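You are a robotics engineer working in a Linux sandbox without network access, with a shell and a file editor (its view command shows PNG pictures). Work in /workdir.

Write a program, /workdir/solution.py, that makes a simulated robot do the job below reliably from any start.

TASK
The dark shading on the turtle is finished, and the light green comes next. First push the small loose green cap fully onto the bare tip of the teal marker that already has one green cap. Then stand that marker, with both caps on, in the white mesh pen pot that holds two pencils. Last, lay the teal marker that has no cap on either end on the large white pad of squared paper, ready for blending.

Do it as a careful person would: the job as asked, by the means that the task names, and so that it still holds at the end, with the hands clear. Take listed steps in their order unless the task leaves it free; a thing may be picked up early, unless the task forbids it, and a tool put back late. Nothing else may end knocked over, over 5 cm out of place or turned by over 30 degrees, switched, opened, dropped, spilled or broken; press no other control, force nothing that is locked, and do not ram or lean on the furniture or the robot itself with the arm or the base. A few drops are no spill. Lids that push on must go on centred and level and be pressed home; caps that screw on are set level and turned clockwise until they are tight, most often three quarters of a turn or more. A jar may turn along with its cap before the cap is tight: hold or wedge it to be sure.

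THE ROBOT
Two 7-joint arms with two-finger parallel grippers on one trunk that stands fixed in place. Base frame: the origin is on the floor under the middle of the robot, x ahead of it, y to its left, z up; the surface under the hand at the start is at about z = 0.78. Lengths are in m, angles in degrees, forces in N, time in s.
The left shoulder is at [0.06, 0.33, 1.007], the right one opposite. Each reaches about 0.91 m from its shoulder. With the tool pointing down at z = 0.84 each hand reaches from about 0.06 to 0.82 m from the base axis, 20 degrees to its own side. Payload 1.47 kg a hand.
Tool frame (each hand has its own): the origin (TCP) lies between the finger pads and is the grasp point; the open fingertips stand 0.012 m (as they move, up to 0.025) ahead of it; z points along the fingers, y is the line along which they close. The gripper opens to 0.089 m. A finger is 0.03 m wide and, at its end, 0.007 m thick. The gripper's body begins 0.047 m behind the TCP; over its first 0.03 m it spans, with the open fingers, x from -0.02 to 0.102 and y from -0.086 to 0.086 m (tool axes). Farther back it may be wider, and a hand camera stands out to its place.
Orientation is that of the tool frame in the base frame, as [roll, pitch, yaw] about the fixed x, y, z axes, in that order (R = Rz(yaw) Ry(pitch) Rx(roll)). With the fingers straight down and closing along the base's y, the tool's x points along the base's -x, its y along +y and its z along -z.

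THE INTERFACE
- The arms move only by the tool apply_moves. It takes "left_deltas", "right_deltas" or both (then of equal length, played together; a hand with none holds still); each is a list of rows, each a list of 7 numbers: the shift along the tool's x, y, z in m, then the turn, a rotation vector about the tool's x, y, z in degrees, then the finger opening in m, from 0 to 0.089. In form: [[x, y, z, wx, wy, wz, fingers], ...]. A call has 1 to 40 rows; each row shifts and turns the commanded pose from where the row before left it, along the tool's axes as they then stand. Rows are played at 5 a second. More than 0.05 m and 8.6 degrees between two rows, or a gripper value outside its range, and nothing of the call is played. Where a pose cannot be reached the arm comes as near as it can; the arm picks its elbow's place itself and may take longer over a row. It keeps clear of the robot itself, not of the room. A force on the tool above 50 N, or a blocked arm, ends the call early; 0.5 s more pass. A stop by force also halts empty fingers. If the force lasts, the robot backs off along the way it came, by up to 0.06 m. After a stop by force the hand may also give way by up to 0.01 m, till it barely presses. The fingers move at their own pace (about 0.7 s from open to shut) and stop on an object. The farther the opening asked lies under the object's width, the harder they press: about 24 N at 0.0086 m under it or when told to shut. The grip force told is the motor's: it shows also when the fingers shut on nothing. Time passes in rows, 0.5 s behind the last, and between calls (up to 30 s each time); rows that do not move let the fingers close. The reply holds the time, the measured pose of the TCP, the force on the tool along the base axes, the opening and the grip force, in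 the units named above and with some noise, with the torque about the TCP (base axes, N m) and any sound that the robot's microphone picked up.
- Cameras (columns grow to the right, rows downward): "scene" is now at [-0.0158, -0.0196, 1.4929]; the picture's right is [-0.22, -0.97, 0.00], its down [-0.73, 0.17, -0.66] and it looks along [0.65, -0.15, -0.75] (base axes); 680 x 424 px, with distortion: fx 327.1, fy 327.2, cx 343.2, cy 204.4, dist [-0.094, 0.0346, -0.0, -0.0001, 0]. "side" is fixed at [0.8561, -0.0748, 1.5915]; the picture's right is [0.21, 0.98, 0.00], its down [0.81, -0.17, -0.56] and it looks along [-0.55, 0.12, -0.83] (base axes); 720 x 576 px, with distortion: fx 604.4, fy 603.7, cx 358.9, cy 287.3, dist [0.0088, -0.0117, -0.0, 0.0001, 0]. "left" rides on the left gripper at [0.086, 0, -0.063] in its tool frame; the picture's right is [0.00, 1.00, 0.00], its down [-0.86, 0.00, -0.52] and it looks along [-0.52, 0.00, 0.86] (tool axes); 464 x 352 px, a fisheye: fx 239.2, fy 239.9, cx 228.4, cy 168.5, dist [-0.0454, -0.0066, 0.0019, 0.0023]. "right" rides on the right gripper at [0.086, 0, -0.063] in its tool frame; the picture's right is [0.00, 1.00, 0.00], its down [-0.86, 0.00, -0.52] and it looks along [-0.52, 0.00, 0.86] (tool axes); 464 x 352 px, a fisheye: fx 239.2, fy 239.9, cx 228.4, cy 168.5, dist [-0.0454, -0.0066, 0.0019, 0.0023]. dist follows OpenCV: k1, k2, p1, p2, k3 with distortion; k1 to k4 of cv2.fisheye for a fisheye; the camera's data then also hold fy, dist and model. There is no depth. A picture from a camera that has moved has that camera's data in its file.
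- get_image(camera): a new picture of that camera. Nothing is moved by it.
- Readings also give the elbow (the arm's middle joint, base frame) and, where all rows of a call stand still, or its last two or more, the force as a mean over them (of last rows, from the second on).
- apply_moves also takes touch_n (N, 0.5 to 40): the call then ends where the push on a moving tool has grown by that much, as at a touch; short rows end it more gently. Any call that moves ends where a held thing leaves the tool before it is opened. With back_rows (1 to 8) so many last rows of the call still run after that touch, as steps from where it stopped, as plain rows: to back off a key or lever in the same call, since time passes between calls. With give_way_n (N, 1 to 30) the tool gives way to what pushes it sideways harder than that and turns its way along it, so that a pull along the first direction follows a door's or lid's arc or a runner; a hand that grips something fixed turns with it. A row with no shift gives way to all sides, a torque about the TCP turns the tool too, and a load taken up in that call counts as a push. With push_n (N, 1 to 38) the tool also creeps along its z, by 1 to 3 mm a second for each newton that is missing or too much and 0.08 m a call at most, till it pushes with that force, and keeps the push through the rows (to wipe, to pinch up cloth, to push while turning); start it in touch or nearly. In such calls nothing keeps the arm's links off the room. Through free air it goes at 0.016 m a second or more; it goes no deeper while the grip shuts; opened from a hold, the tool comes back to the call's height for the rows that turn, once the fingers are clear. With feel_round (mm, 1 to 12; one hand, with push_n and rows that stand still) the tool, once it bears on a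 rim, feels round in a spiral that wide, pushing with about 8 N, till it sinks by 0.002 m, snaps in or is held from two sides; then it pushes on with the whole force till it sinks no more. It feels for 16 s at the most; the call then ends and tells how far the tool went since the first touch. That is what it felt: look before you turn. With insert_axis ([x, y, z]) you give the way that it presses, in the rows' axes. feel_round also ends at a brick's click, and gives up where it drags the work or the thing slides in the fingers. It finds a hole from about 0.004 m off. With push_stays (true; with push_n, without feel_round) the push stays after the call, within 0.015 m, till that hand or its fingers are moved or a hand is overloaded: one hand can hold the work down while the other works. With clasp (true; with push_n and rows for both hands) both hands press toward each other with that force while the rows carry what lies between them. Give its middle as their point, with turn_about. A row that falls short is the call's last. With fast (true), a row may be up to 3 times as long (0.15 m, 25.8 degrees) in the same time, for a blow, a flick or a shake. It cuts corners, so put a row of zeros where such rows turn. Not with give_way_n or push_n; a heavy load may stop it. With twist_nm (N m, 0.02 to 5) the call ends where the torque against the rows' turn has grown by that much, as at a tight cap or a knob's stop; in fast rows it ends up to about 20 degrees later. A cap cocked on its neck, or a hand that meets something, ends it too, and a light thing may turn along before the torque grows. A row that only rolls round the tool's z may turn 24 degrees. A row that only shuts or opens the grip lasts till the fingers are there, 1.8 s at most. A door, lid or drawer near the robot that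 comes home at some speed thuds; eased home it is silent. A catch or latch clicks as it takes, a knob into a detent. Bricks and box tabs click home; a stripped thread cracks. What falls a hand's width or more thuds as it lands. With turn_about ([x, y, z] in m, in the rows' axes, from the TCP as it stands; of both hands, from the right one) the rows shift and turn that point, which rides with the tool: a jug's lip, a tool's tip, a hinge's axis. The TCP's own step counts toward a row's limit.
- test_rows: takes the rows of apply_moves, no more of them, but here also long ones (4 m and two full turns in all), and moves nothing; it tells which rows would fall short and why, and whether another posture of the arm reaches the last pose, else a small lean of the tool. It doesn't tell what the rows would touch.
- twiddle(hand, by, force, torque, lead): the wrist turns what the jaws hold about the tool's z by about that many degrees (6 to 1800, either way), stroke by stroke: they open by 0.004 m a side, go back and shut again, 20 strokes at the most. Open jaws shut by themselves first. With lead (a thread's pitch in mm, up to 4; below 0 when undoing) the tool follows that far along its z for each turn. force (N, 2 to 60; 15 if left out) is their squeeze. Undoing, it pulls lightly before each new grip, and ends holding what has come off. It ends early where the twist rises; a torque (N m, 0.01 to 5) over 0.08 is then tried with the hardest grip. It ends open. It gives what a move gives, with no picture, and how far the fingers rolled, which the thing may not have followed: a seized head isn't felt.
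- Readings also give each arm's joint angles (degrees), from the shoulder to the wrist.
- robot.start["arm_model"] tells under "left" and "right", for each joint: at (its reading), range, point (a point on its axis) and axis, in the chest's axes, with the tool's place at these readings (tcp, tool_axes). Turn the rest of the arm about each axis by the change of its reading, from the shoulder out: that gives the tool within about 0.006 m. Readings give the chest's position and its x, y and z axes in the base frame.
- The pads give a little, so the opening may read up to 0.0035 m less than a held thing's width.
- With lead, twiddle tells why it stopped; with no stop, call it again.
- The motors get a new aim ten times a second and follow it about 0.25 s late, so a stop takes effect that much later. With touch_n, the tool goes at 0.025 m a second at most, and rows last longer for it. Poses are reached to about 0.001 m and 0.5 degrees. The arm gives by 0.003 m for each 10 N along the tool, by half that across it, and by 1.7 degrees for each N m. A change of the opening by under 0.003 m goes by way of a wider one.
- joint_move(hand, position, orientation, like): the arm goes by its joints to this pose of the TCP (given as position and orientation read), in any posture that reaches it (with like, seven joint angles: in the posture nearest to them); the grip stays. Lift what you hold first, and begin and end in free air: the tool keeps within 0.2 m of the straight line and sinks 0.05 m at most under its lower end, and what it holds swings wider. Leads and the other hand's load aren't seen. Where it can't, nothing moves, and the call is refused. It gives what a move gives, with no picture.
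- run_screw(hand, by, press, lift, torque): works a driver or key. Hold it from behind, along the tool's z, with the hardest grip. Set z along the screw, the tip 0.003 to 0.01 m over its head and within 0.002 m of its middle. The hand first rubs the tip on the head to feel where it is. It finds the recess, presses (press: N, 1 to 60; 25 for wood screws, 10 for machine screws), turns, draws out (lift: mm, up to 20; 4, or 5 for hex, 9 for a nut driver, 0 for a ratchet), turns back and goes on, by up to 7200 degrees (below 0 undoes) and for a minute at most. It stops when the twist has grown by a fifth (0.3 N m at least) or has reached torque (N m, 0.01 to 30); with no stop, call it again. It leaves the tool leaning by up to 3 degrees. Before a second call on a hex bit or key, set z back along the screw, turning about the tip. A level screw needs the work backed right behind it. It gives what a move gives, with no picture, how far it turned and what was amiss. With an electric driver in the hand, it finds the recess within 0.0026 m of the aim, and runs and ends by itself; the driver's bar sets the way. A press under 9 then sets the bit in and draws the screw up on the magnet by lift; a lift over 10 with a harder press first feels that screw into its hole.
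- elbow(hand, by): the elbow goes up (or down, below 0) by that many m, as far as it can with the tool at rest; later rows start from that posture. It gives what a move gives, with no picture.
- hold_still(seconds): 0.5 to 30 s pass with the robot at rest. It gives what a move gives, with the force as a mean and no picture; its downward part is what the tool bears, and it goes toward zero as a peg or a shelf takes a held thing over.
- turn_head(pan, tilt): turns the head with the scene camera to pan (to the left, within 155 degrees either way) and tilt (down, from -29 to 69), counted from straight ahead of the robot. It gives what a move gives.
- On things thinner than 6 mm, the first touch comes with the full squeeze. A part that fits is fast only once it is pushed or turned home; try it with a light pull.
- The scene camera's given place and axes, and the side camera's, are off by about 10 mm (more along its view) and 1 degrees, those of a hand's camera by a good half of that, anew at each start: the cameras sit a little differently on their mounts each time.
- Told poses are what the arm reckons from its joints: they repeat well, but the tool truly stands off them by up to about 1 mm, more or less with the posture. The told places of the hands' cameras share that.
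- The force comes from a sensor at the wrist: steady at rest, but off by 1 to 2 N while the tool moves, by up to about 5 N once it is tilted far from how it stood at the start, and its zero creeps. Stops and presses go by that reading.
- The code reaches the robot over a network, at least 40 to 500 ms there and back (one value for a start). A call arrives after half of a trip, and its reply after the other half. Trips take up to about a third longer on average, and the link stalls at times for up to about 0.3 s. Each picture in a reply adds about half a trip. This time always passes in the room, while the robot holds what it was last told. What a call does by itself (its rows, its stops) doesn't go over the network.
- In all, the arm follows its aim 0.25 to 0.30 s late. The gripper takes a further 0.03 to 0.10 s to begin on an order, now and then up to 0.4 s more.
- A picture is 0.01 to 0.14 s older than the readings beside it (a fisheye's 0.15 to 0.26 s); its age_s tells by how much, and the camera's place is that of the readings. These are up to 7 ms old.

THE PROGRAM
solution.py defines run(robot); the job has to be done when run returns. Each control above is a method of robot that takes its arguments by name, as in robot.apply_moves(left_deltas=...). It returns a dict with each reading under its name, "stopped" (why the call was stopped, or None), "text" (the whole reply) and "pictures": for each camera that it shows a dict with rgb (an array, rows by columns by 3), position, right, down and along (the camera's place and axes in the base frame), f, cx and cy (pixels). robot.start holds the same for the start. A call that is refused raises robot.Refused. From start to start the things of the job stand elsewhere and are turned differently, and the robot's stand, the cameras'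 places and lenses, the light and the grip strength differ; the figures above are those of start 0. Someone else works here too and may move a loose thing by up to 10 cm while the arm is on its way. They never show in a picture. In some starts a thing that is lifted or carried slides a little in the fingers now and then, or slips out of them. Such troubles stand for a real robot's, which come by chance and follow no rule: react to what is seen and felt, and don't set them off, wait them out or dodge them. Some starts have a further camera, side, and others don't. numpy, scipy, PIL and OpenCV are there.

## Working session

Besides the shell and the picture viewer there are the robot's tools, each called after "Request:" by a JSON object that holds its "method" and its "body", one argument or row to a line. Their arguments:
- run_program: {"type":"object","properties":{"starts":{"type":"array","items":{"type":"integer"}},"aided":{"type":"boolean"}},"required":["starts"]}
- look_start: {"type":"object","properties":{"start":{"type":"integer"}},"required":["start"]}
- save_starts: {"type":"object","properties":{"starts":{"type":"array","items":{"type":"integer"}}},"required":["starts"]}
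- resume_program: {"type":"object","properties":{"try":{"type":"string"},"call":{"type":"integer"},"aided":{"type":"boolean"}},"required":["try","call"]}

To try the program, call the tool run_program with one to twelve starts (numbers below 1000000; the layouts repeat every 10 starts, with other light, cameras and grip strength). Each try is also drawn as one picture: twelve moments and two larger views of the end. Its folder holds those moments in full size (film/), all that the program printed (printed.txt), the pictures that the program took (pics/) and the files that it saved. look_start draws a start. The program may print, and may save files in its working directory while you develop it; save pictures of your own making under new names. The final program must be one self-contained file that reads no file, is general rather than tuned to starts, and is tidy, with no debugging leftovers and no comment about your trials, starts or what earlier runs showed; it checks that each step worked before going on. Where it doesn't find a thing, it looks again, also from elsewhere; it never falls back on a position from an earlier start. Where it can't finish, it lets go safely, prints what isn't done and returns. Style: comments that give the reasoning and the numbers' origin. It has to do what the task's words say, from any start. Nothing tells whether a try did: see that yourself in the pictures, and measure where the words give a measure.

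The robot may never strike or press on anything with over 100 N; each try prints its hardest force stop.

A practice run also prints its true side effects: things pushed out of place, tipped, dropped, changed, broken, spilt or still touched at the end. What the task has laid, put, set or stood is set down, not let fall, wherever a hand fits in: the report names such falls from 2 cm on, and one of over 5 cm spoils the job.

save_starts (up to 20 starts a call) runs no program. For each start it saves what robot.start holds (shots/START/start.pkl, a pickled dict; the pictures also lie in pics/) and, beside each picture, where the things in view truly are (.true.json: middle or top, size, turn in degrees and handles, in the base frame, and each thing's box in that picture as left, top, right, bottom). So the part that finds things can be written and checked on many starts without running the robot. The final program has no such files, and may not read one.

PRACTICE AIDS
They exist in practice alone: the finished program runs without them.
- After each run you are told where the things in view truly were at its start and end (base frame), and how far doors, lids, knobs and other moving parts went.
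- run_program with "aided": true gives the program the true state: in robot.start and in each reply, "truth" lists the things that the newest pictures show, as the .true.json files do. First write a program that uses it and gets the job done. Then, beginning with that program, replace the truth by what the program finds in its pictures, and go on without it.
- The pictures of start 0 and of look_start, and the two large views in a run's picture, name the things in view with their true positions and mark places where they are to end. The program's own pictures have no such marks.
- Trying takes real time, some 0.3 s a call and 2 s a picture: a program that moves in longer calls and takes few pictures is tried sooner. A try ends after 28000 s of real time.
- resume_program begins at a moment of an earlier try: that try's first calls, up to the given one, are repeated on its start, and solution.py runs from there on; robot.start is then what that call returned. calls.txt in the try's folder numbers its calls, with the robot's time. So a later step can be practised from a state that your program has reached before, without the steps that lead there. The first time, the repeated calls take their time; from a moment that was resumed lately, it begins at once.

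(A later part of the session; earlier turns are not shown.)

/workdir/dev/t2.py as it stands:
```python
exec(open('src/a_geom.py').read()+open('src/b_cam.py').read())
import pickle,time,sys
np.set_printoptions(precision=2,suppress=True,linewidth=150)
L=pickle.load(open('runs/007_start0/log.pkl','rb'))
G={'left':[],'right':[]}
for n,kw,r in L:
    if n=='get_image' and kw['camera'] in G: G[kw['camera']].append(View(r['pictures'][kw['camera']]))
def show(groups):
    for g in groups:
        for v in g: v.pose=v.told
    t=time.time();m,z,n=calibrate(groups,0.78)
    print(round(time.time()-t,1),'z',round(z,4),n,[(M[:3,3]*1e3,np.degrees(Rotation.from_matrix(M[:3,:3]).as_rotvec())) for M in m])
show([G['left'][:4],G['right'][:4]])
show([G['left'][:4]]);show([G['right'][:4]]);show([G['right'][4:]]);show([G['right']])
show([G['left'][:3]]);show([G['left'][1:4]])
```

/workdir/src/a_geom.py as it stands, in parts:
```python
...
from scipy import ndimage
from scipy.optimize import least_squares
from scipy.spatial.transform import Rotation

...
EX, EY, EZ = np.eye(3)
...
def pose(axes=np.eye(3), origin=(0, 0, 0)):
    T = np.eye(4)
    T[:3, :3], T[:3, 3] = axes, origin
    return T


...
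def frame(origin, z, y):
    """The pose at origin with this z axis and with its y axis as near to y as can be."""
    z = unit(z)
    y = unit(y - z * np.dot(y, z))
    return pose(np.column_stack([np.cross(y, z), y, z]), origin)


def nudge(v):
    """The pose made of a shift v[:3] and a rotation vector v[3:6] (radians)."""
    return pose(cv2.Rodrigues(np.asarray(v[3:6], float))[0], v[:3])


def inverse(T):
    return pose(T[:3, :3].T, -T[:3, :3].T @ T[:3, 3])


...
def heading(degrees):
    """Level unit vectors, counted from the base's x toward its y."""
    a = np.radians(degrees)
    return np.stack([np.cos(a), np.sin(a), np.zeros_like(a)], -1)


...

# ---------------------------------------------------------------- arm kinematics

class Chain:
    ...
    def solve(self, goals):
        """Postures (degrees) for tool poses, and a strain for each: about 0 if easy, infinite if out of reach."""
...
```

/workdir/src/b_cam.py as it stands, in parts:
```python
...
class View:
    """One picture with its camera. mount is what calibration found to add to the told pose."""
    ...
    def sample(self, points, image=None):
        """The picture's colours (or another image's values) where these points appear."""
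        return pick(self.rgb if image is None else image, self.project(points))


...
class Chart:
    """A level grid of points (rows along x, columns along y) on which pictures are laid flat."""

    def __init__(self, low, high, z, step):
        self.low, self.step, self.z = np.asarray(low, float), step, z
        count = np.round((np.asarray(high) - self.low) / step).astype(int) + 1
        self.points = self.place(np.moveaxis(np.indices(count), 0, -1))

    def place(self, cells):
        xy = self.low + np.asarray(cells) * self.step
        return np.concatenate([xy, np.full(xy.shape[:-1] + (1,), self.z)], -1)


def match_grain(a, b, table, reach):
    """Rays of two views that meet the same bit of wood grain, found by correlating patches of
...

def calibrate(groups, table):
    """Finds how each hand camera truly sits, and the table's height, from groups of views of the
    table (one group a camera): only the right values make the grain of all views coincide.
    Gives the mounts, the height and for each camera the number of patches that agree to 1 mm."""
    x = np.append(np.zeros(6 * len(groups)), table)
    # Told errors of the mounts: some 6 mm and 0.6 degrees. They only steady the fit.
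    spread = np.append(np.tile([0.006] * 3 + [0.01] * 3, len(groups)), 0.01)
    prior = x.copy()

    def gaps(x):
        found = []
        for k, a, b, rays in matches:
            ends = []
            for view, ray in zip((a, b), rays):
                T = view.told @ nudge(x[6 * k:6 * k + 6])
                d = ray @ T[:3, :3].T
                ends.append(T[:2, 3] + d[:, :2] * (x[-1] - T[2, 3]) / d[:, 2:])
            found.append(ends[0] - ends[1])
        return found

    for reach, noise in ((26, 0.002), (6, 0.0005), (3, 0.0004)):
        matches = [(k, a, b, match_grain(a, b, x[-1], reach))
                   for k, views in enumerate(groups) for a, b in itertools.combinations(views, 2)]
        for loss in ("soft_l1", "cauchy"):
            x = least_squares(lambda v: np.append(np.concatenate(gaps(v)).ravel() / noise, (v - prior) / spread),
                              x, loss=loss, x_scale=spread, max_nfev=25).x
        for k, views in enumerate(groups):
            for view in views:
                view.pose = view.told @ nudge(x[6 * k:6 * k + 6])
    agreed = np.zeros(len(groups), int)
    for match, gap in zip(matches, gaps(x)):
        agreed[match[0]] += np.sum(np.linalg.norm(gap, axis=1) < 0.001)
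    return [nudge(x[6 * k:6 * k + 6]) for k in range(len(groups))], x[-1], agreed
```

```bash
cd /workdir; python3 - <<'EOF'
s=open('src/a_geom.py').read()
s=s.replace("from scipy.optimize import least_squares\n","")
s=s.replace('''# ---------------------------------------------------------------- arm kinematics
''','''def robust_fit(residuals, x, spread, tolerance, steps=4):
    """Gauss-Newton fit of x, which is expected at 0 within spread. The residuals come in units of
    their noise; those well beyond tolerance are mismatches and count little."""
    for _ in range(steps):
        r = residuals(x)
        J = np.column_stack([(residuals(x + 0.01 * d) - r) / 0.01 for d in np.diag(spread)])
        weight = 1 / (1 + (r / tolerance) ** 2)
        x = x - spread * np.linalg.solve(J.T * weight @ J + np.eye(len(x)), J.T @ (weight * r) + x / spread)
    return x


# ---------------------------------------------------------------- arm kinematics
''')
open('src/a_geom.py','w').write(s)
s=open('src/b_cam.py').read()
i=s.index('def calibrate')
s=s[:i]+'''def calibrate(groups, table):
    """Finds how each hand camera truly sits, and the table's height, from groups of views of the
    table (one group a camera): only the right values make the grain of all views coincide.
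    Gives the mounts, the height and for each camera the number of patches that agree."""
    views = [(k, view) for k, group in enumerate(groups) for view in group]
    # The unknowns and their told errors: each mount (6 mm, 0.6 degrees), each view's arm pose
    # (under 1 mm) and last the table's height.
    spread = np.array([0.006, 0.006, 0.006, 0.01, 0.01, 0.01] * len(groups)
                      + [0.0004, 0.0004, 0.0004, 0.001, 0.001, 0.001] * len(views) + [0.003])
    x = np.zeros(len(spread))

    def poses(x):
        parts = [nudge(v) for v in x[:-1].reshape(-1, 6)]
        return [view.told @ parts[k] @ parts[len(groups) + i] for i, (k, view) in enumerate(views)]

    def gaps(x):
        """Where the two rays of each match meet the table apart, in pixels (of about 1/240 rad)."""
        found, Ts = [], poses(x)
        for pair, rays in matches:
            ends, heights = [], [Ts[i][2, 3] - table - x[-1] for i in pair]
            for i, ray, height in zip(pair, rays, heights):
                d = ray @ Ts[i][:3, :3].T
                ends.append(Ts[i][:2, 3] - d[:, :2] * height / d[:, 2:])
            found.append((ends[0] - ends[1]) / np.mean(heights) * 240)
        return found

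    pairs = [(i, j) for i, j in itertools.combinations(range(len(views)), 2) if views[i][0] == views[j][0]]
    for reach, noises in ((28, (10, 3, 1)), (6, (1, 0.5)), (3, (0.5,))):
        matches = [((i, j), match_grain(views[i][1], views[j][1], table + x[-1], reach)) for i, j in pairs]
        for noise in noises:
            x = robust_fit(lambda v: np.concatenate(gaps(v)).ravel() / noise, x, spread, 1, 3)
        for (_, view), T in zip(views, poses(x)):
            view.pose = T
    agreed = np.zeros(len(groups), int)
    for ((i, _), _), gap in zip(matches, gaps(x)):
        agreed[views[i][0]] += np.sum(np.linalg.norm(gap, axis=1) < 0.8)
    return [nudge(v) for v in x[:6 * len(groups)].reshape(-1, 6)], table + x[-1], agreed
'''
open('src/b_cam.py','w').write(s)
EOF
python3 dev/t2.py
cat > dev/t4.py <<'EOF'
# measure the gripper and marker with calibrated views
exec(open('src/a_geom.py').read()+open('src/b_cam.py').read())
import pickle,json
L=pickle.load(open('runs/007_start0/log.pkl','rb'))
G={'left':[],'right':[]}
for n,kw,r in L:
    if n=='get_image' and kw['camera'] in G: G[kw['camera']].append(View(r['pictures'][kw['camera']]))
m,z,n=calibrate([G['left'][:4],G['right'][:8]],0.78); m=dict(zip(('left','right'),m)); print(z)
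pickle.dump(m,open('dev/mounts0.pkl','wb'))
def load(f,h):
    d=json.load(open(f+'.json')); d['rgb']=cv2.imread(f+'.png')[...,::-1]; return View(d,m[h])
st=L[0][2]
Tt=pose(Rotation.from_euler('xyz',st['left_orientation'],degrees=True).as_matrix(),st['left_position'])
cam=inverse(Tt)@G['left'][0].told*0+inverse(Tt)@View(st['pictures']['left']).told; print(cam.round(4))
def plane(v,T,ax,lo,hi,step,grid=0.01):
    u=np.arange(lo[0],hi[0],step);w=np.arange(lo[1],hi[1],step)
    P=T[:3,3]+u[None,:,None]*T[:3,ax[0]]+w[:,None,None]*T[:3,ax[1]]
    im=np.ascontiguousarray((255*(v.sample(P)/255)**0.7).astype(np.uint8)[...,::-1])
    for g in np.arange(np.ceil(lo[0]/grid)*grid,hi[0],grid):
        x=int(round((g-lo[0])/step)); im[::4,min(x,im.shape[1]-1)]=(0,255,255); cv2.putText(im,str(round(g*1e3)),(x,12),0,0.4,(0,0,255))
    for g in np.arange(np.ceil(lo[1]/grid)*grid,hi[1],grid):
        y=int(round((g-lo[1])/step)); im[min(y,im.shape[0]-1),::4]=(0,255,255); cv2.putText(im,str(round(g*1e3)),(0,y),0,0.4,(0,0,255))
    return im
if __name__=='__main__':
    vl=load('runs/003_start0/pics/039_left','left');vr=load('runs/003_start0/pics/040_right','right')
    TL=vl.told@inverse(cam)
    a=plane(vr,TL,(2,0),(-0.26,-0.13),(0.05,0.13),0.0003,0.02)
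    cv2.imwrite('v/a.png',a)
    v=load('runs/002_start0/pics/020_left','left')
    d=heading(-36.); T=frame(np.array([0.622,0.178,0.7865])+0.0298*d,d,np.cross(EZ,d))
    b=plane(v,T,(2,1),(-0.135,-0.015),(0.04,0.015),0.0001,0.005)
    c=plane(load('runs/002_start0/pics/018_left','left'),T,(2,1),(-0.135,-0.015),(0.04,0.015),0.0001,0.005)
    d=heading(90.); T=frame(np.array([0.36,0.115,0.7865])+0.0298*d,d,np.cross(EZ,d))
    e=plane(load('runs/002_start0/pics/025_left','left'),T,(2,1),(-0.135,-0.015),(0.04,0.015),0.0001,0.005)
    T=TL@frame([0.0198,0,0.0205],EX,EY)
    f=plane(vl,T,(2,1),(-0.135,-0.015),(0.04,0.015),0.0001,0.005)
    cv2.imwrite('v/b.png',np.vstack([b,c,e,f]))
EOF
python3 dev/t4.py
```

```text
4.9 z 0.7808 [546 664] [(array([-2.55, -8.26,  1.46]), array([ 0.16,  0.43, -0.2 ])), (array([ 3.93,  2.51, -4.24]), array([ 0.18, -0.35, -0.04]))]
2.4 z 0.782 [538] [(array([-2.54, -8.11,  1.5 ]), array([ 0.16,  0.43, -0.2 ]))]
2.6 z 0.7794 [671] [(array([ 3.99,  2.42, -4.42]), array([ 0.19, -0.36, -0.04]))]
2.4 z 0.779 [373] [(array([ 3.61,  1.06, -2.94]), array([-0.05, -0.58,  0.1 ]))]
11.6 z 0.7814 [2015] [(array([ 3.82,  2.63, -4.15]), array([ 0.09, -0.42, -0.11]))]
1.3 z 0.7813 [297] [(array([-2.44, -8.62,  1.89]), array([ 0.06,  0.49, -0.29]))]
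1.1 z 0.781 [202] [(array([-2.71, -8.39,  1.69]), array([ 0.17,  0.44, -0.21]))]
0.7815046123075029
[[ 9.000e-04 -8.571e-01 -5.151e-01  8.530e-02]
 [ 1.000e+00 -2.000e-04  2.200e-03  2.000e-04]
 [-2.000e-03 -5.151e-01  8.571e-01 -6.260e-02]
 [ 0.000e+00  0.000e+00  0.000e+00  1.000e+00]]
```

View /workdir/v/a.png

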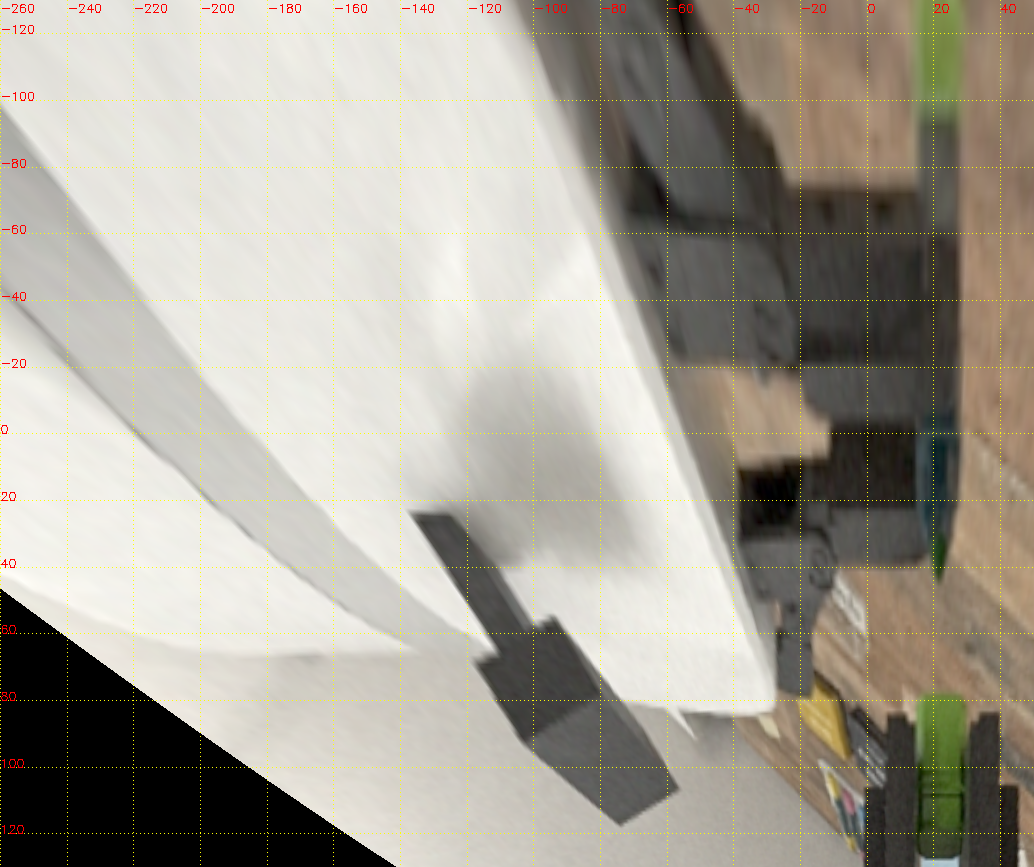

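View /workdir/v/b.png

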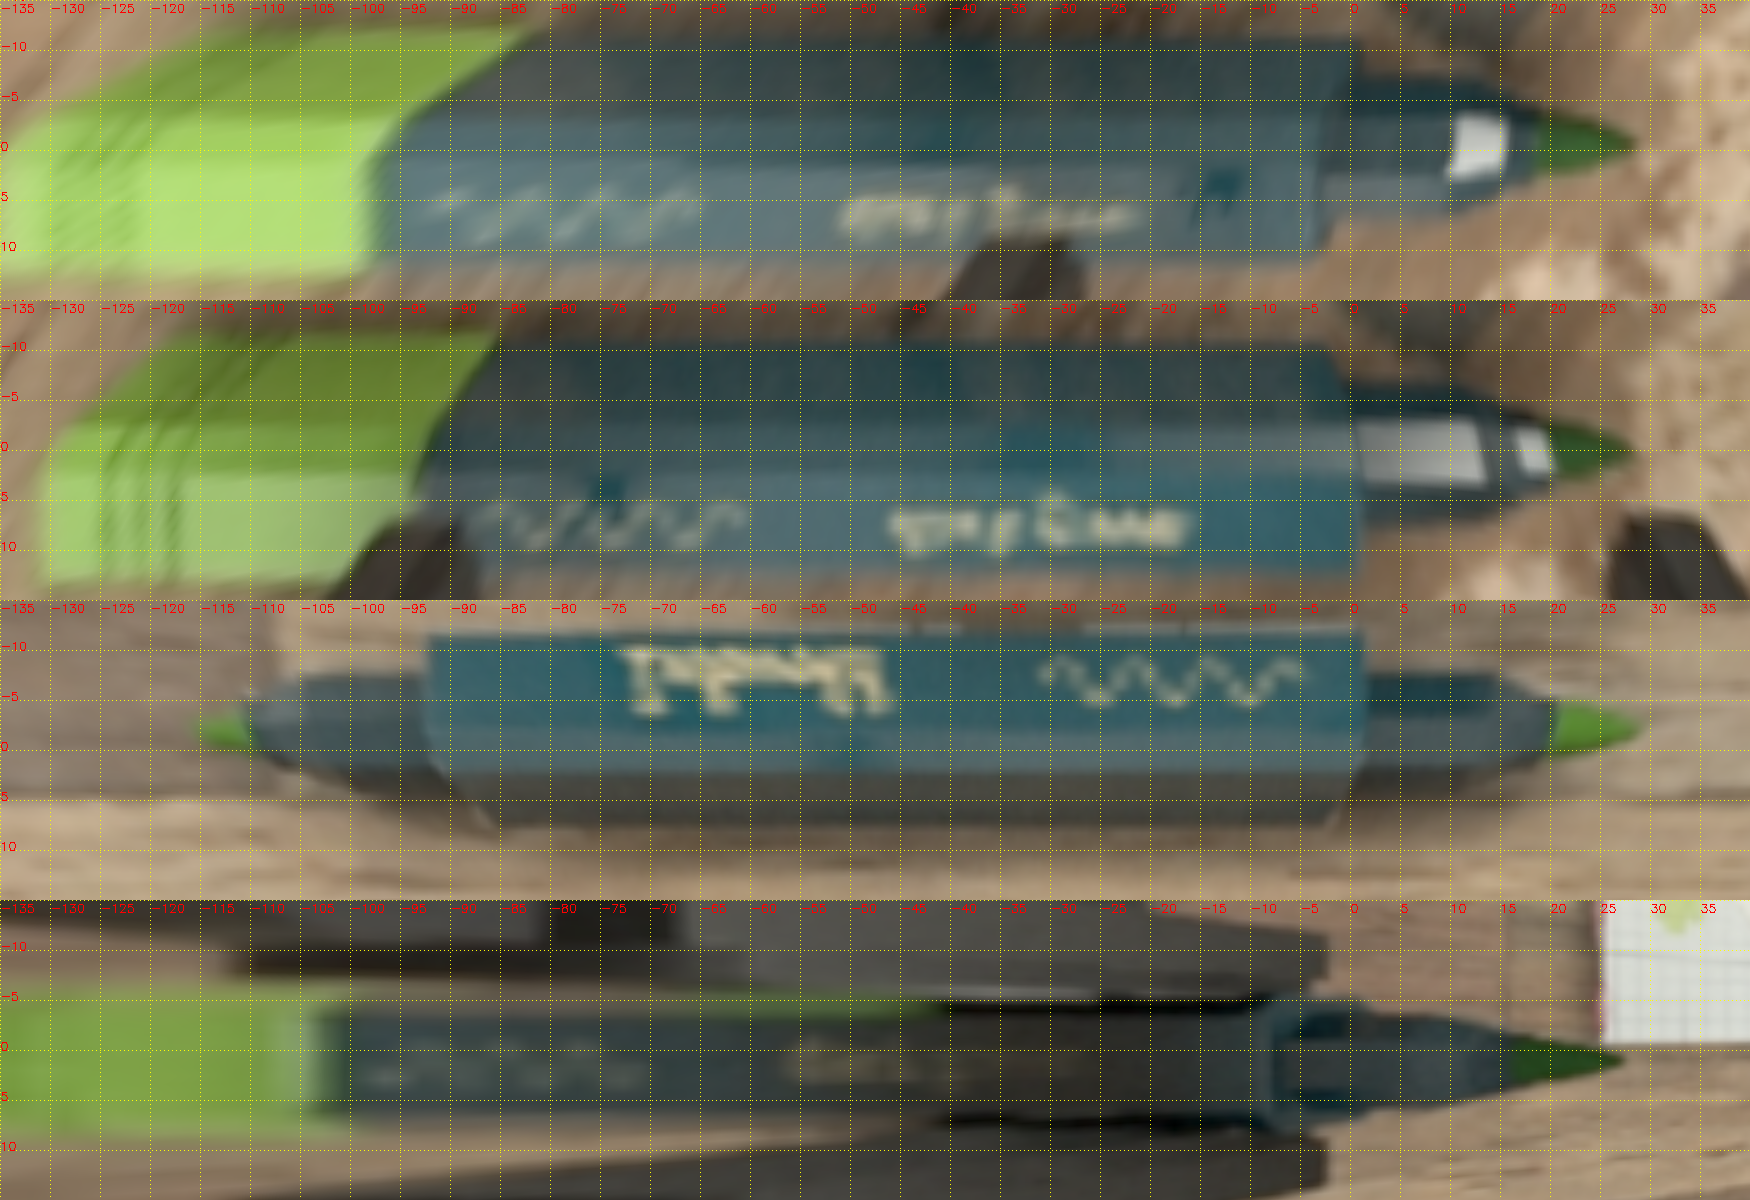

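```bash
cd /workdir; ls; ls dev src runs; cat src/a_geom.py
```

```text
dev
pics
runs
shots
solution.py
src
start0
v
dev:
base.py
e1.py
e2.py
e3.py
e4.py
e5.py
log.py
mont.py
mounts0.pkl
t1.py
t2.py
t3.py
t4.py

runs:
002_start0
003_start0
004_start0
005_start0
006_start0
007_start0
007_start2
007_start8

src:
a_geom.py
b_cam.py
import itertools

import cv2
import numpy as np
from scipy import ndimage
from scipy.spatial.transform import Rotation

# ---------------------------------------------------------------- geometry
# Poses are 4 x 4 matrices in the base frame, lengths are in m.

EX, EY, EZ = np.eye(3)


def unit(v):
    v = np.asarray(v, float)
    return v / (np.linalg.norm(v, axis=-1, keepdims=True) + 1e-12)


def pose(axes=np.eye(3), origin=(0, 0, 0)):
    T = np.eye(4)
    T[:3, :3], T[:3, 3] = axes, origin
    return T


def shift(v):
    return pose(origin=v)


def turn(axis, degrees):
    return pose(Rotation.from_rotvec(unit(axis) * np.radians(degrees)).as_matrix())


def frame(origin, z, y):
    """The pose at origin with this z axis and with its y axis as near to y as can be."""
    z = unit(z)
    y = unit(y - z * np.dot(y, z))
    return pose(np.column_stack([np.cross(y, z), y, z]), origin)


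def nudge(v):
    """The pose made of a shift v[:3] and a rotation vector v[3:6] (radians)."""
    return pose(cv2.Rodrigues(np.asarray(v[3:6], float))[0], v[:3])


def inverse(T):
    return pose(T[:3, :3].T, -T[:3, :3].T @ T[:3, 3])


def apply(T, points):
    return np.asarray(points, float) @ T[:3, :3].T + T[:3, 3]


def heading(degrees):
    """Level unit vectors, counted from the base's x toward its y."""
    a = np.radians(degrees)
    return np.stack([np.cos(a), np.sin(a), np.zeros_like(a)], -1)


def difference(A, B):
    """How far pose B is from pose A: (m, degrees)."""
    D = inverse(A) @ B
    return np.linalg.norm(D[:3, 3]), np.degrees(Rotation.from_matrix(D[:3, :3]).magnitude())


def downward(position, yaw, lean=(0, 0)):
    """A tool pose with the fingers down and the camera looking toward the heading yaw.
    lean (degrees) swings the fingers toward the base's x and y."""
    R = Rotation.from_rotvec([lean[1], -lean[0], 0], degrees=True) * Rotation.from_euler("xyz", [180, 0, 180 + yaw], degrees=True)
    return pose(R.as_matrix(), position)


def to_segment(points, a, b):
    """Distances of points from the straight piece a-b."""
    s = np.clip((points - a) @ (b - a) / np.dot(b - a, b - a), 0, 1)
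    return np.linalg.norm(points - a - s[..., None] * (b - a), axis=-1)


def robust_fit(residuals, x, spread, tolerance, steps=4):
    """Gauss-Newton fit of x, which is expected at 0 within spread. The residuals come in units of
    their noise; those well beyond tolerance are mismatches and count little."""
    for _ in range(steps):
        r = residuals(x)
        J = np.column_stack([(residuals(x + 0.01 * d) - r) / 0.01 for d in np.diag(spread)])
        weight = 1 / (1 + (r / tolerance) ** 2)
        x = x - spread * np.linalg.solve(J.T * weight @ J + np.eye(len(x)), J.T @ (weight * r) + x / spread)
    return x


# ---------------------------------------------------------------- arm kinematics

class Chain:
    """The joints of one arm, from robot.start["arm_model"]; works on many postures at once."""

    # The arm has a joint to spare. It is spent on keeping the elbow up and a little outward,
    # as the arm itself likes to stand, which also keeps the links far above the table.
    EASY = np.radians([45, -15, -30, 110, -5, 70, 0])
    EASE = 0.004 * np.array([0.5, 0.5, 1, 0.1, 1, 0.1, 0.01])

    def __init__(self, model, chest):
        self.zero = np.radians(model["at"])
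        self.limits = np.array(model["range"])
        self.points = apply(chest, model["point"])
        self.axes = unit(model["axis"]) @ chest[:3, :3].T
        self.tool = chest @ pose(Rotation.from_matrix(np.transpose(model["tool_axes"])).as_matrix(), model["tcp"])

    def forward(self, q):
        """Tool poses, joint places and joint axes for postures q (n x 7, radians)."""
        R, t = np.tile(np.eye(3), (len(q), 1, 1)), np.zeros((len(q), 3))
        points, axes = [], []
        for i in range(7):
            points.append(R @ self.points[i] + t)
            axes.append(R @ self.axes[i])
            R = R @ Rotation.from_rotvec((q[:, i:i + 1] - self.zero[i]) * self.axes[i]).as_matrix()
            t = points[-1] - R @ self.points[i]
        T = np.tile(np.eye(4), (len(q), 1, 1))
        T[:, :3, :3], T[:, :3, 3] = R @ self.tool[:3, :3], R @ self.tool[:3, 3] + t
        return T, np.stack(points, 1), np.stack(axes, 1)

    def improve(self, q, goals):
        """One damped least-squares step toward the goals; also gives the miss before the step."""
        T, points, axes = self.forward(q)
        arm = 0.2  # m; weighs a turn against a shift
        spin = Rotation.from_matrix(goals[:, :3, :3] @ T[:, :3, :3].transpose(0, 2, 1)).as_rotvec()
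        miss = np.hstack([goals[:, :3, 3] - T[:, :3, 3], arm * spin])
        Jt = np.concatenate([np.cross(axes, T[:, None, :3, 3] - points), arm * axes], 2)
        damping = 2e-5 + 0.3 * np.sum(miss ** 2, 1)
        A = Jt @ Jt.transpose(0, 2, 1) + np.diag(self.EASE ** 2) + damping[:, None, None] * np.eye(7)
        b = Jt @ miss[..., None] + (self.EASE ** 2 * (self.EASY - q))[..., None]
        return q + np.linalg.solve(A, b)[..., 0], np.linalg.norm(miss, axis=1)

    def solve(self, goals):
        """Postures (degrees) for tool poses, and a strain for each: about 0 if easy, infinite if out of reach."""
        goals = np.array(goals)
        q = np.tile(self.EASY, (len(goals), 1))
        # The last joint only rolls the tool, so it can be set to its share beforehand.
        T = self.forward(q)[0]
        out = goals[:, :2, 3] - self.points[0, :2]
        easy_out = T[0, :2, 3] - self.points[0, :2]
        q[:, 0] += self.axes[0, 2] * (np.arctan2(out[:, 1], out[:, 0]) - np.arctan2(easy_out[1], easy_out[0]))
        T, _, axes = self.forward(q)
        D = T[:, :3, :3].transpose(0, 2, 1) @ goals[:, :3, :3]
        sense = np.sum(axes[:, 6] * T[:, :3, 2], 1)
        q[:, 6] += sense * np.arctan2(D[:, 1, 0] - D[:, 0, 1], D[:, 0, 0] + D[:, 1, 1])
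        for _ in range(25):
            q, miss = self.improve(q, goals)
        points = self.forward(q)[1]
        q = np.degrees(q)
        q[:, 6] = (q[:, 6] + 180) % 360 - 180
        spare = np.minimum(q - self.limits[:, 0], self.limits[:, 1] - q).min(1)
        # Shoulder to wrist is 0.649 m with the arm straight; it moves badly over the last few cm.
        stretch = np.linalg.norm(points[:, 4] - points[:, 0], axis=1)
        strain = np.maximum(0, 1 - spare / 25) ** 2 + (np.maximum(0, stretch - 0.58) / 0.05) ** 2
        strain[(miss > 0.002) | (spare < 2) | (stretch > 0.638)] = np.inf
        return q, strain

    def follow(self, q, path):
        """The posture (degrees) after following the path from q, with no regard to the joints' ends."""
        q = np.radians([q])
        for T in path:
            for _ in range(2):
                q = self.improve(q, T[None])[0]
        return np.degrees(q[0])
```

```bash
cd /workdir; cat src/b_cam.py; cat dev/log.py; cat dev/base.py; cat dev/mont.py
```

```text
# ---------------------------------------------------------------- cameras

class View:
    """One picture with its camera. mount is what calibration found to add to the told pose."""

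    def __init__(self, picture, mount=np.eye(4)):
        self.rgb = np.asarray(picture["rgb"], np.float32)
        axes = np.column_stack([picture["right"], picture["down"], picture["along"]])
        self.told = pose(Rotation.from_matrix(axes).as_matrix(), picture["position"])
        self.pose = self.told @ mount
        self.focal = np.array([picture["f"], picture.get("fy", picture["f"])])
        self.centre = np.array([picture["cx"], picture["cy"]])
        self.dist = np.concatenate([picture.get("dist", []), np.zeros(5)])
        self.fisheye = picture.get("model") == "fisheye"

    def _stretch(self, angle):
        k = self.dist
        return angle * (1 + k[0] * angle ** 2 + k[1] * angle ** 4 + k[2] * angle ** 6 + k[3] * angle ** 8)

    def project(self, points):
        """Pixels of points; far outside the picture for those the lens doesn't take in."""
        P = (np.asarray(points) - self.pose[:3, 3]) @ self.pose[:3, :3]
        radius = np.linalg.norm(P[..., :2], axis=-1, keepdims=True) + 1e-12
        angle = np.arctan2(radius, P[..., 2:])
        if self.fisheye:
            flat = P[..., :2] / radius * self._stretch(angle)
        else:
            k1, k2, p1, p2, k3 = self.dist[:5]
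            x, y = np.moveaxis(P[..., :2] / np.maximum(P[..., 2:], 1e-3), -1, 0)
            r2 = x * x + y * y
            gain = 1 + r2 * (k1 + r2 * (k2 + r2 * k3))
            flat = np.stack([x * gain + 2 * p1 * x * y + p2 * (r2 + 2 * x * x),
                             y * gain + p1 * (r2 + 2 * y * y) + 2 * p2 * x * y], -1)
        # The fisheyes' image circle ends a little over 1 rad from the axis.
        return np.where(angle < 1.02, flat * self.focal + self.centre, -1e3)

    def rays(self, pixels):
        """Directions of a fisheye's pixels in the camera's own axes."""
        flat = (pixels - self.centre) / self.focal
        radius = np.linalg.norm(flat, axis=-1, keepdims=True) + 1e-12
        angles = np.linspace(0, 1.4, 700)
        angle = np.interp(radius, self._stretch(angles), angles)
        return np.concatenate([flat / radius * np.sin(angle), np.cos(angle)], -1)

    def shows(self, points):
        """Which points lie in the picture and, for a hand's camera, not behind its own gripper."""
        pixels = self.project(points)
        inside = np.all((pixels > 2) & (pixels < np.array(self.rgb.shape[1::-1]) - 3), -1)
        return inside & (pixels[..., 1] < self.centre[1] + 0.12 * self.focal[1]) if self.fisheye else inside

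    def sample(self, points, image=None):
        """The picture's colours (or another image's values) where these points appear."""
        return pick(self.rgb if image is None else image, self.project(points))


def pick(image, pixels):
    """Bilinear values of an image at pixels (... x 2); 0 outside."""
    grid = np.asarray(pixels, np.float32)
    flat = grid.reshape(-1, 2)
    padded = np.resize(flat, (-(-len(flat) // 512), 512, 2))  # cv2.remap limits each side's length
    values = cv2.remap(image, padded, None, cv2.INTER_LINEAR)
    return values.reshape((-1,) + image.shape[2:])[:len(flat)].reshape(grid.shape[:-1] + image.shape[2:])


class Chart:
    """A level grid of points (rows along x, columns along y) on which pictures are laid flat."""

    def __init__(self, low, high, z, step):
        self.low, self.step, self.z = np.asarray(low, float), step, z
        count = np.round((np.asarray(high) - self.low) / step).astype(int) + 1
        self.points = self.place(np.moveaxis(np.indices(count), 0, -1))

    def place(self, cells):
        xy = self.low + np.asarray(cells) * self.step
        return np.concatenate([xy, np.full(xy.shape[:-1] + (1,), self.z)], -1)


def match_grain(a, b, table, reach):
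    """Rays of two views that meet the same bit of wood grain, found by correlating patches of
    both pictures laid flat on the table; reach is the largest shift looked for, in chart cells."""
    middle = (a.pose[:2, 3] + b.pose[:2, 3]) / 2
    chart = Chart(middle - 0.3, middle + 0.3, table, 0.0012)
    flat = []
    for view in (a, b):
        grey = np.log(view.sample(chart.points).mean(-1) + 20)
        flat.append(cv2.GaussianBlur(grey, (0, 0), 0.9) - cv2.GaussianBlur(grey, (0, 0), 5))
    half = 16
    rim = half + reach
    both = ndimage.minimum_filter(a.shows(chart.points) & b.shows(chart.points), 2 * half + 5)
    here, there = [], []
    for i, j in itertools.product(range(rim, len(both) - rim, 14), repeat=2):
        if not both[i, j]:
            continue
        score = cv2.matchTemplate(flat[1][i - rim:i + rim + 1, j - rim:j + rim + 1],
                                  flat[0][i - half:i + half + 1, j - half:j + half + 1], cv2.TM_CCOEFF_NORMED)
        u, v = np.unravel_index(score.argmax(), score.shape)
        if score[u, v] < 0.65 or min(u, v) == 0 or max(u, v) == 2 * reach:
            continue
        s = score[u - 1:u + 2, v - 1:v + 2]
        twist = (s[2, 2] - s[2, 0] - s[0, 2] + s[0, 0]) / 4
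        bend = np.array([[s[2, 1] - 2 * s[1, 1] + s[0, 1], twist], [twist, s[1, 2] - 2 * s[1, 1] + s[1, 0]]])
        if np.linalg.eigvalsh(bend).max() > -0.03:  # a patch with one straight edge slides along it
            continue
        here.append([i, j])
        there.append([i + u - reach, j + v - reach] - np.linalg.solve(bend, [s[2, 1] - s[0, 1], s[1, 2] - s[1, 0]]) / 2)
    return [unit(apply(inverse(view.pose), chart.place(np.reshape(cells, (-1, 2))))) for view, cells in ((a, here), (b, there))]


def calibrate(groups, table):
    """Finds how each hand camera truly sits, and the table's height, from groups of views of the
    table (one group a camera): only the right values make the grain of all views coincide.
    Gives the mounts, the height and for each camera the number of patches that agree."""
    views = [(k, view) for k, group in enumerate(groups) for view in group]
    # The unknowns and their told errors: each mount (6 mm, 0.6 degrees), each view's arm pose
    # (under 1 mm) and last the table's height.
    spread = np.array([0.006, 0.006, 0.006, 0.01, 0.01, 0.01] * len(groups)
                      + [0.0004, 0.0004, 0.0004, 0.001, 0.001, 0.001] * len(views) + [0.003])
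    x = np.zeros(len(spread))

    def poses(x):
        parts = [nudge(v) for v in x[:-1].reshape(-1, 6)]
        return [view.told @ parts[k] @ parts[len(groups) + i] for i, (k, view) in enumerate(views)]

    def gaps(x):
        """Where the two rays of each match meet the table apart, in pixels (of about 1/240 rad)."""
        found, Ts = [], poses(x)
        for pair, rays in matches:
            ends, heights = [], [Ts[i][2, 3] - table - x[-1] for i in pair]
            for i, ray, height in zip(pair, rays, heights):
                d = ray @ Ts[i][:3, :3].T
                ends.append(Ts[i][:2, 3] - d[:, :2] * height / d[:, 2:])
            found.append((ends[0] - ends[1]) / np.mean(heights) * 240)
        return found

    pairs = [(i, j) for i, j in itertools.combinations(range(len(views)), 2) if views[i][0] == views[j][0]]
    for reach, noises in ((28, (10, 3, 1)), (6, (1, 0.5)), (3, (0.5,))):
        matches = [((i, j), match_grain(views[i][1], views[j][1], table + x[-1], reach)) for i, j in pairs]
        for noise in noises:
            x = robust_fit(lambda v: np.concatenate(gaps(v)).ravel() / noise, x, spread, 1, 3)
        for (_, view), T in zip(views, poses(x)):
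            view.pose = T
    agreed = np.zeros(len(groups), int)
    for ((i, _), _), gap in zip(matches, gaps(x)):
        agreed[views[i][0]] += np.sum(np.linalg.norm(gap, axis=1) < 0.8)
    return [nudge(v) for v in x[:6 * len(groups)].reshape(-1, 6)], table + x[-1], agreed

import pickle as _pk
class _Log:
    "development only: keeps every reply for offline work"
    def __init__(s,r):
        s._r=r; s.start=r.start; s.Refused=r.Refused; s.items=[('start',{},r.start)]
    def __getattr__(s,n):
        f=getattr(s._r,n)
        def g(**kw):
            rep=f(**kw); s.items.append((n,kw,rep)); return rep
        return g
    def save(s): _pk.dump(s.items,open('log.pkl','wb'))
_run=run
def run(robot):
    L=_Log(robot)
    try: _run(L)
    finally: L.save()
import numpy as np, cv2
from scipy.spatial.transform import Rotation as Rot, Slerp

def unit(v):
    v=np.asarray(v,float); return v/np.linalg.norm(v)
def frame(z,y):
    z=unit(z); y=np.asarray(y,float); y=unit(y-z*(y@z)); return np.column_stack([np.cross(y,z),y,z])
def down(yaw=0.0,pitch=0.0):
    "fingers down; camera on the side opposite to heading yaw; pitch>0 leans the fingers toward the heading"
    return Rot.from_euler('z',yaw,degrees=True).as_matrix()@Rot.from_euler('y',-pitch,degrees=True).as_matrix()@np.diag([-1.,1,-1])

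class Bot:
    def __init__(s,robot):
        s.r=robot; s.last=robot.start; s.cmd={}; s.grip={}
        for h in ('left','right'):
            s.cmd[h]=s.pose(h); s.grip[h]=min(0.089,s.last[h+'_gripper_width'])
    def pose(s,h):
        return np.array(s.last[h+'_position'],float),Rot.from_euler('xyz',s.last[h+'_orientation'],degrees=True).as_matrix()
    def rows(s,h,p,R,g=None,step=0.04,ang=8.0,n=None):
        p0,R0=s.cmd[h]; p=np.asarray(p,float)
        if g is None: g=s.grip[h]
        rv=Rot.from_matrix(R0.T@R).as_rotvec()
        if n is None: n=max(1,int(np.ceil(max(np.linalg.norm(p-p0)/step,np.degrees(np.linalg.norm(rv))/ang))))
        out=[];Rc=R0
        for i in range(n):
            out.append([*map(float,Rc.T@(p-p0)/n),*map(float,np.degrees(rv)/n),float(g)])
            Rc=Rc@Rot.from_rotvec(rv/n).as_matrix()
        return out
    def go(s,h,p,R,g=None,step=0.04,ang=8.0,**kw):
        rows=s.rows(h,p,R,g,step,ang)
        for i in range(0,len(rows),40):
            s.last=s.r.apply_moves(**{h+'_deltas':rows[i:i+40]},**kw)
            if s.last['stopped']: break
        if g is not None: s.grip[h]=g
        s.cmd[h]=s.pose(h) if s.last['stopped'] else (np.asarray(p,float),R)
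        pp,RR=s.pose(h)
        print(h,'goal',np.round(p,4),'err mm',np.round((pp-p)*1e3,1),'deg',round(np.degrees(Rot.from_matrix(RR.T@R).magnitude()),2),'stop',s.last['stopped'],'F',s.last[h+'_ft_force'],'w',s.last[h+'_gripper_width'],'q',s.last[h+'_joint angles'],'t',s.last['time_s'],list(s.last.get('pictures',{})))
        return s.last
def truth(rep,name):
    for t in rep['truth']:
        if t['name']==name and 'centre' in t: return t
import sys,cv2,numpy as np
# usage: mont.py out scale cols files...
out,sc,cols=sys.argv[1],float(sys.argv[2]),int(sys.argv[3]); fs=sys.argv[4:]
ims=[]
for f in fs:
    i=cv2.resize(cv2.imread(f),None,fx=sc,fy=sc,interpolation=cv2.INTER_CUBIC)
    cv2.putText(i,'/'.join(f.split('/')[-3:]),(4,14),0,0.45,(0,255,255),1); ims.append(i)
H=max(i.shape[0] for i in ims);W=max(i.shape[1] for i in ims)
rows=(len(ims)+cols-1)//cols
M=np.zeros((H*rows,W*cols,3),np.uint8)
for k,i in enumerate(ims): M[k//cols*H:k//cols*H+i.shape[0],k%cols*W:k%cols*W+i.shape[1]]=i
cv2.imwrite(out,M)
```

```bash
cd /workdir; ls runs/007_start0 runs/007_start0/pics runs/002_start0/pics shots/0 shots/0/pics; cat dev/e5.py; python dev/mont.py v/m.png 1 2 shots/0/pics/000_scene.png shots/2/pics/000_scene.png shots/8/pics/000_scene.png shots/1/pics/000_scene.png
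```

```text
runs/002_start0/pics:
000_left.json
000_left.png
000_right.json
000_right.png
000_scene.json
000_scene.png
000_side.json
000_side.png
003_right.json
003_right.png
007_right.json
007_right.png
009_right.json
009_right.png
013_right.json
013_right.png
015_left.json
015_left.png
018_left.json
018_left.png
020_left.json
020_left.png
025_left.json
025_left.png

runs/007_start0:
calls.txt
film
film.png
log.pkl
pics
printed.txt
solution.py

runs/007_start0/pics:
000_left.json
000_left.png
000_right.json
000_right.png
000_scene.json
000_scene.png
000_side.json
000_side.png
003_scene.json
003_scene.png
004_side.json
004_side.png
006_left.json
006_left.png
007_right.json
007_right.png
010_left.json
010_left.png
011_right.json
011_right.png
013_left.json
013_left.png
014_right.json
014_right.png
017_left.json
017_left.png
018_right.json
018_right.png
023_right.json
023_right.png
026_right.json
026_right.png
031_right.json
031_right.png
035_right.json
035_right.png

shots/0:
pics
start.pkl

shots/0/pics:
000_left.json
000_left.png
000_left.true.json
000_right.json
000_right.png
000_right.true.json
000_scene.json
000_scene.png
000_scene.true.json
000_side.json
000_side.png
000_side.true.json
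def tilted(yaw,tx,ty):
    "fingers lean toward (tx,ty) degrees"
    return Rot.from_rotvec(np.radians([ty,-tx,0])).as_matrix()@down(yaw)
def run(robot):
    b=Bot(robot)
    def both(L,R):
        n=max(len(b.rows('left',*L)),len(b.rows('right',*R)))
        rl=b.rows('left',*L,n=n); rr=b.rows('right',*R,n=n)
        z=[[0,0,0,0,0,0,0.089]]*2
        b.last=robot.apply_moves(left_deltas=rl+z,right_deltas=rr+z); b.cmd={'left':(np.array(L[0]),L[1]),'right':(np.array(R[0]),R[1])}
        print(b.last['stopped'],[(np.round((b.pose(h)[0]-b.cmd[h][0])*1e3,1),b.last[h+'_joint angles']) for h in ('left','right')])
    def sym(p,yaw,tx,ty):
        both((np.array(p),tilted(yaw,tx,ty)),(np.array(p)*[1,-1,1],tilted(-yaw,tx,-ty)))
    sym([0.30,0.58,1.05],50,0,0)
    robot.turn_head(pan=0,tilt=50)
    robot.get_image(camera='scene'); 
    if 'side' in robot.start['pictures']: robot.get_image(camera='side')
    for a in [([0.46,0.30,1.0],20,-25,0),([0.44,0.28,1.0],40,5,-20),([0.42,0.36,1.0],100,0,25),([0.38,0.30,1.0],150,25,0)]:
        sym(*a); robot.get_image(camera='left'); robot.get_image(camera='right')
    sym([0.35,0.5,1.05],50,0,0)
    T={t['name']:np.array(t['centre']) for t in robot.start['truth'] if 'centre' in t}
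    pad=T['grid paper pad']; pot=T['pen pot']
    b.go('right',[pad[0]+0.02,pad[1],1.0],down(-10,-15)); robot.hold_still(seconds=0.5); robot.get_image(camera='right')
    b.go('right',[pad[0]+0.02,pad[1],0.9] if pad[0]-pot[0]>0.21 else [pad[0]+0.02,pad[1],0.98],down(-10,-15)); robot.hold_still(seconds=0.5); robot.get_image(camera='right')
    b.go('right',[pad[0]+0.02,pad[1],1.0],down(-10,-15))
    b.go('right',[pot[0]+0.05,pot[1],1.0],down(-10,-15)); robot.hold_still(seconds=0.5); robot.get_image(camera='right')
    b.go('right',[pot[0],pot[1]+0.03,1.0],down(-90,10)); robot.hold_still(seconds=0.5); robot.get_image(camera='right')
    for rows in ([[0,0,0.02,0,0,0,0.089]],[[0,0.6,0,0,0,0,0.089]],[[0,0,0,0,0,-170,0.089]],[[-0.7,0,0,0,0,0,0.089]]):
        r=robot.test_rows(right_deltas=rows); print({k:v for k,v in r.items() if k not in('truth',)})
```

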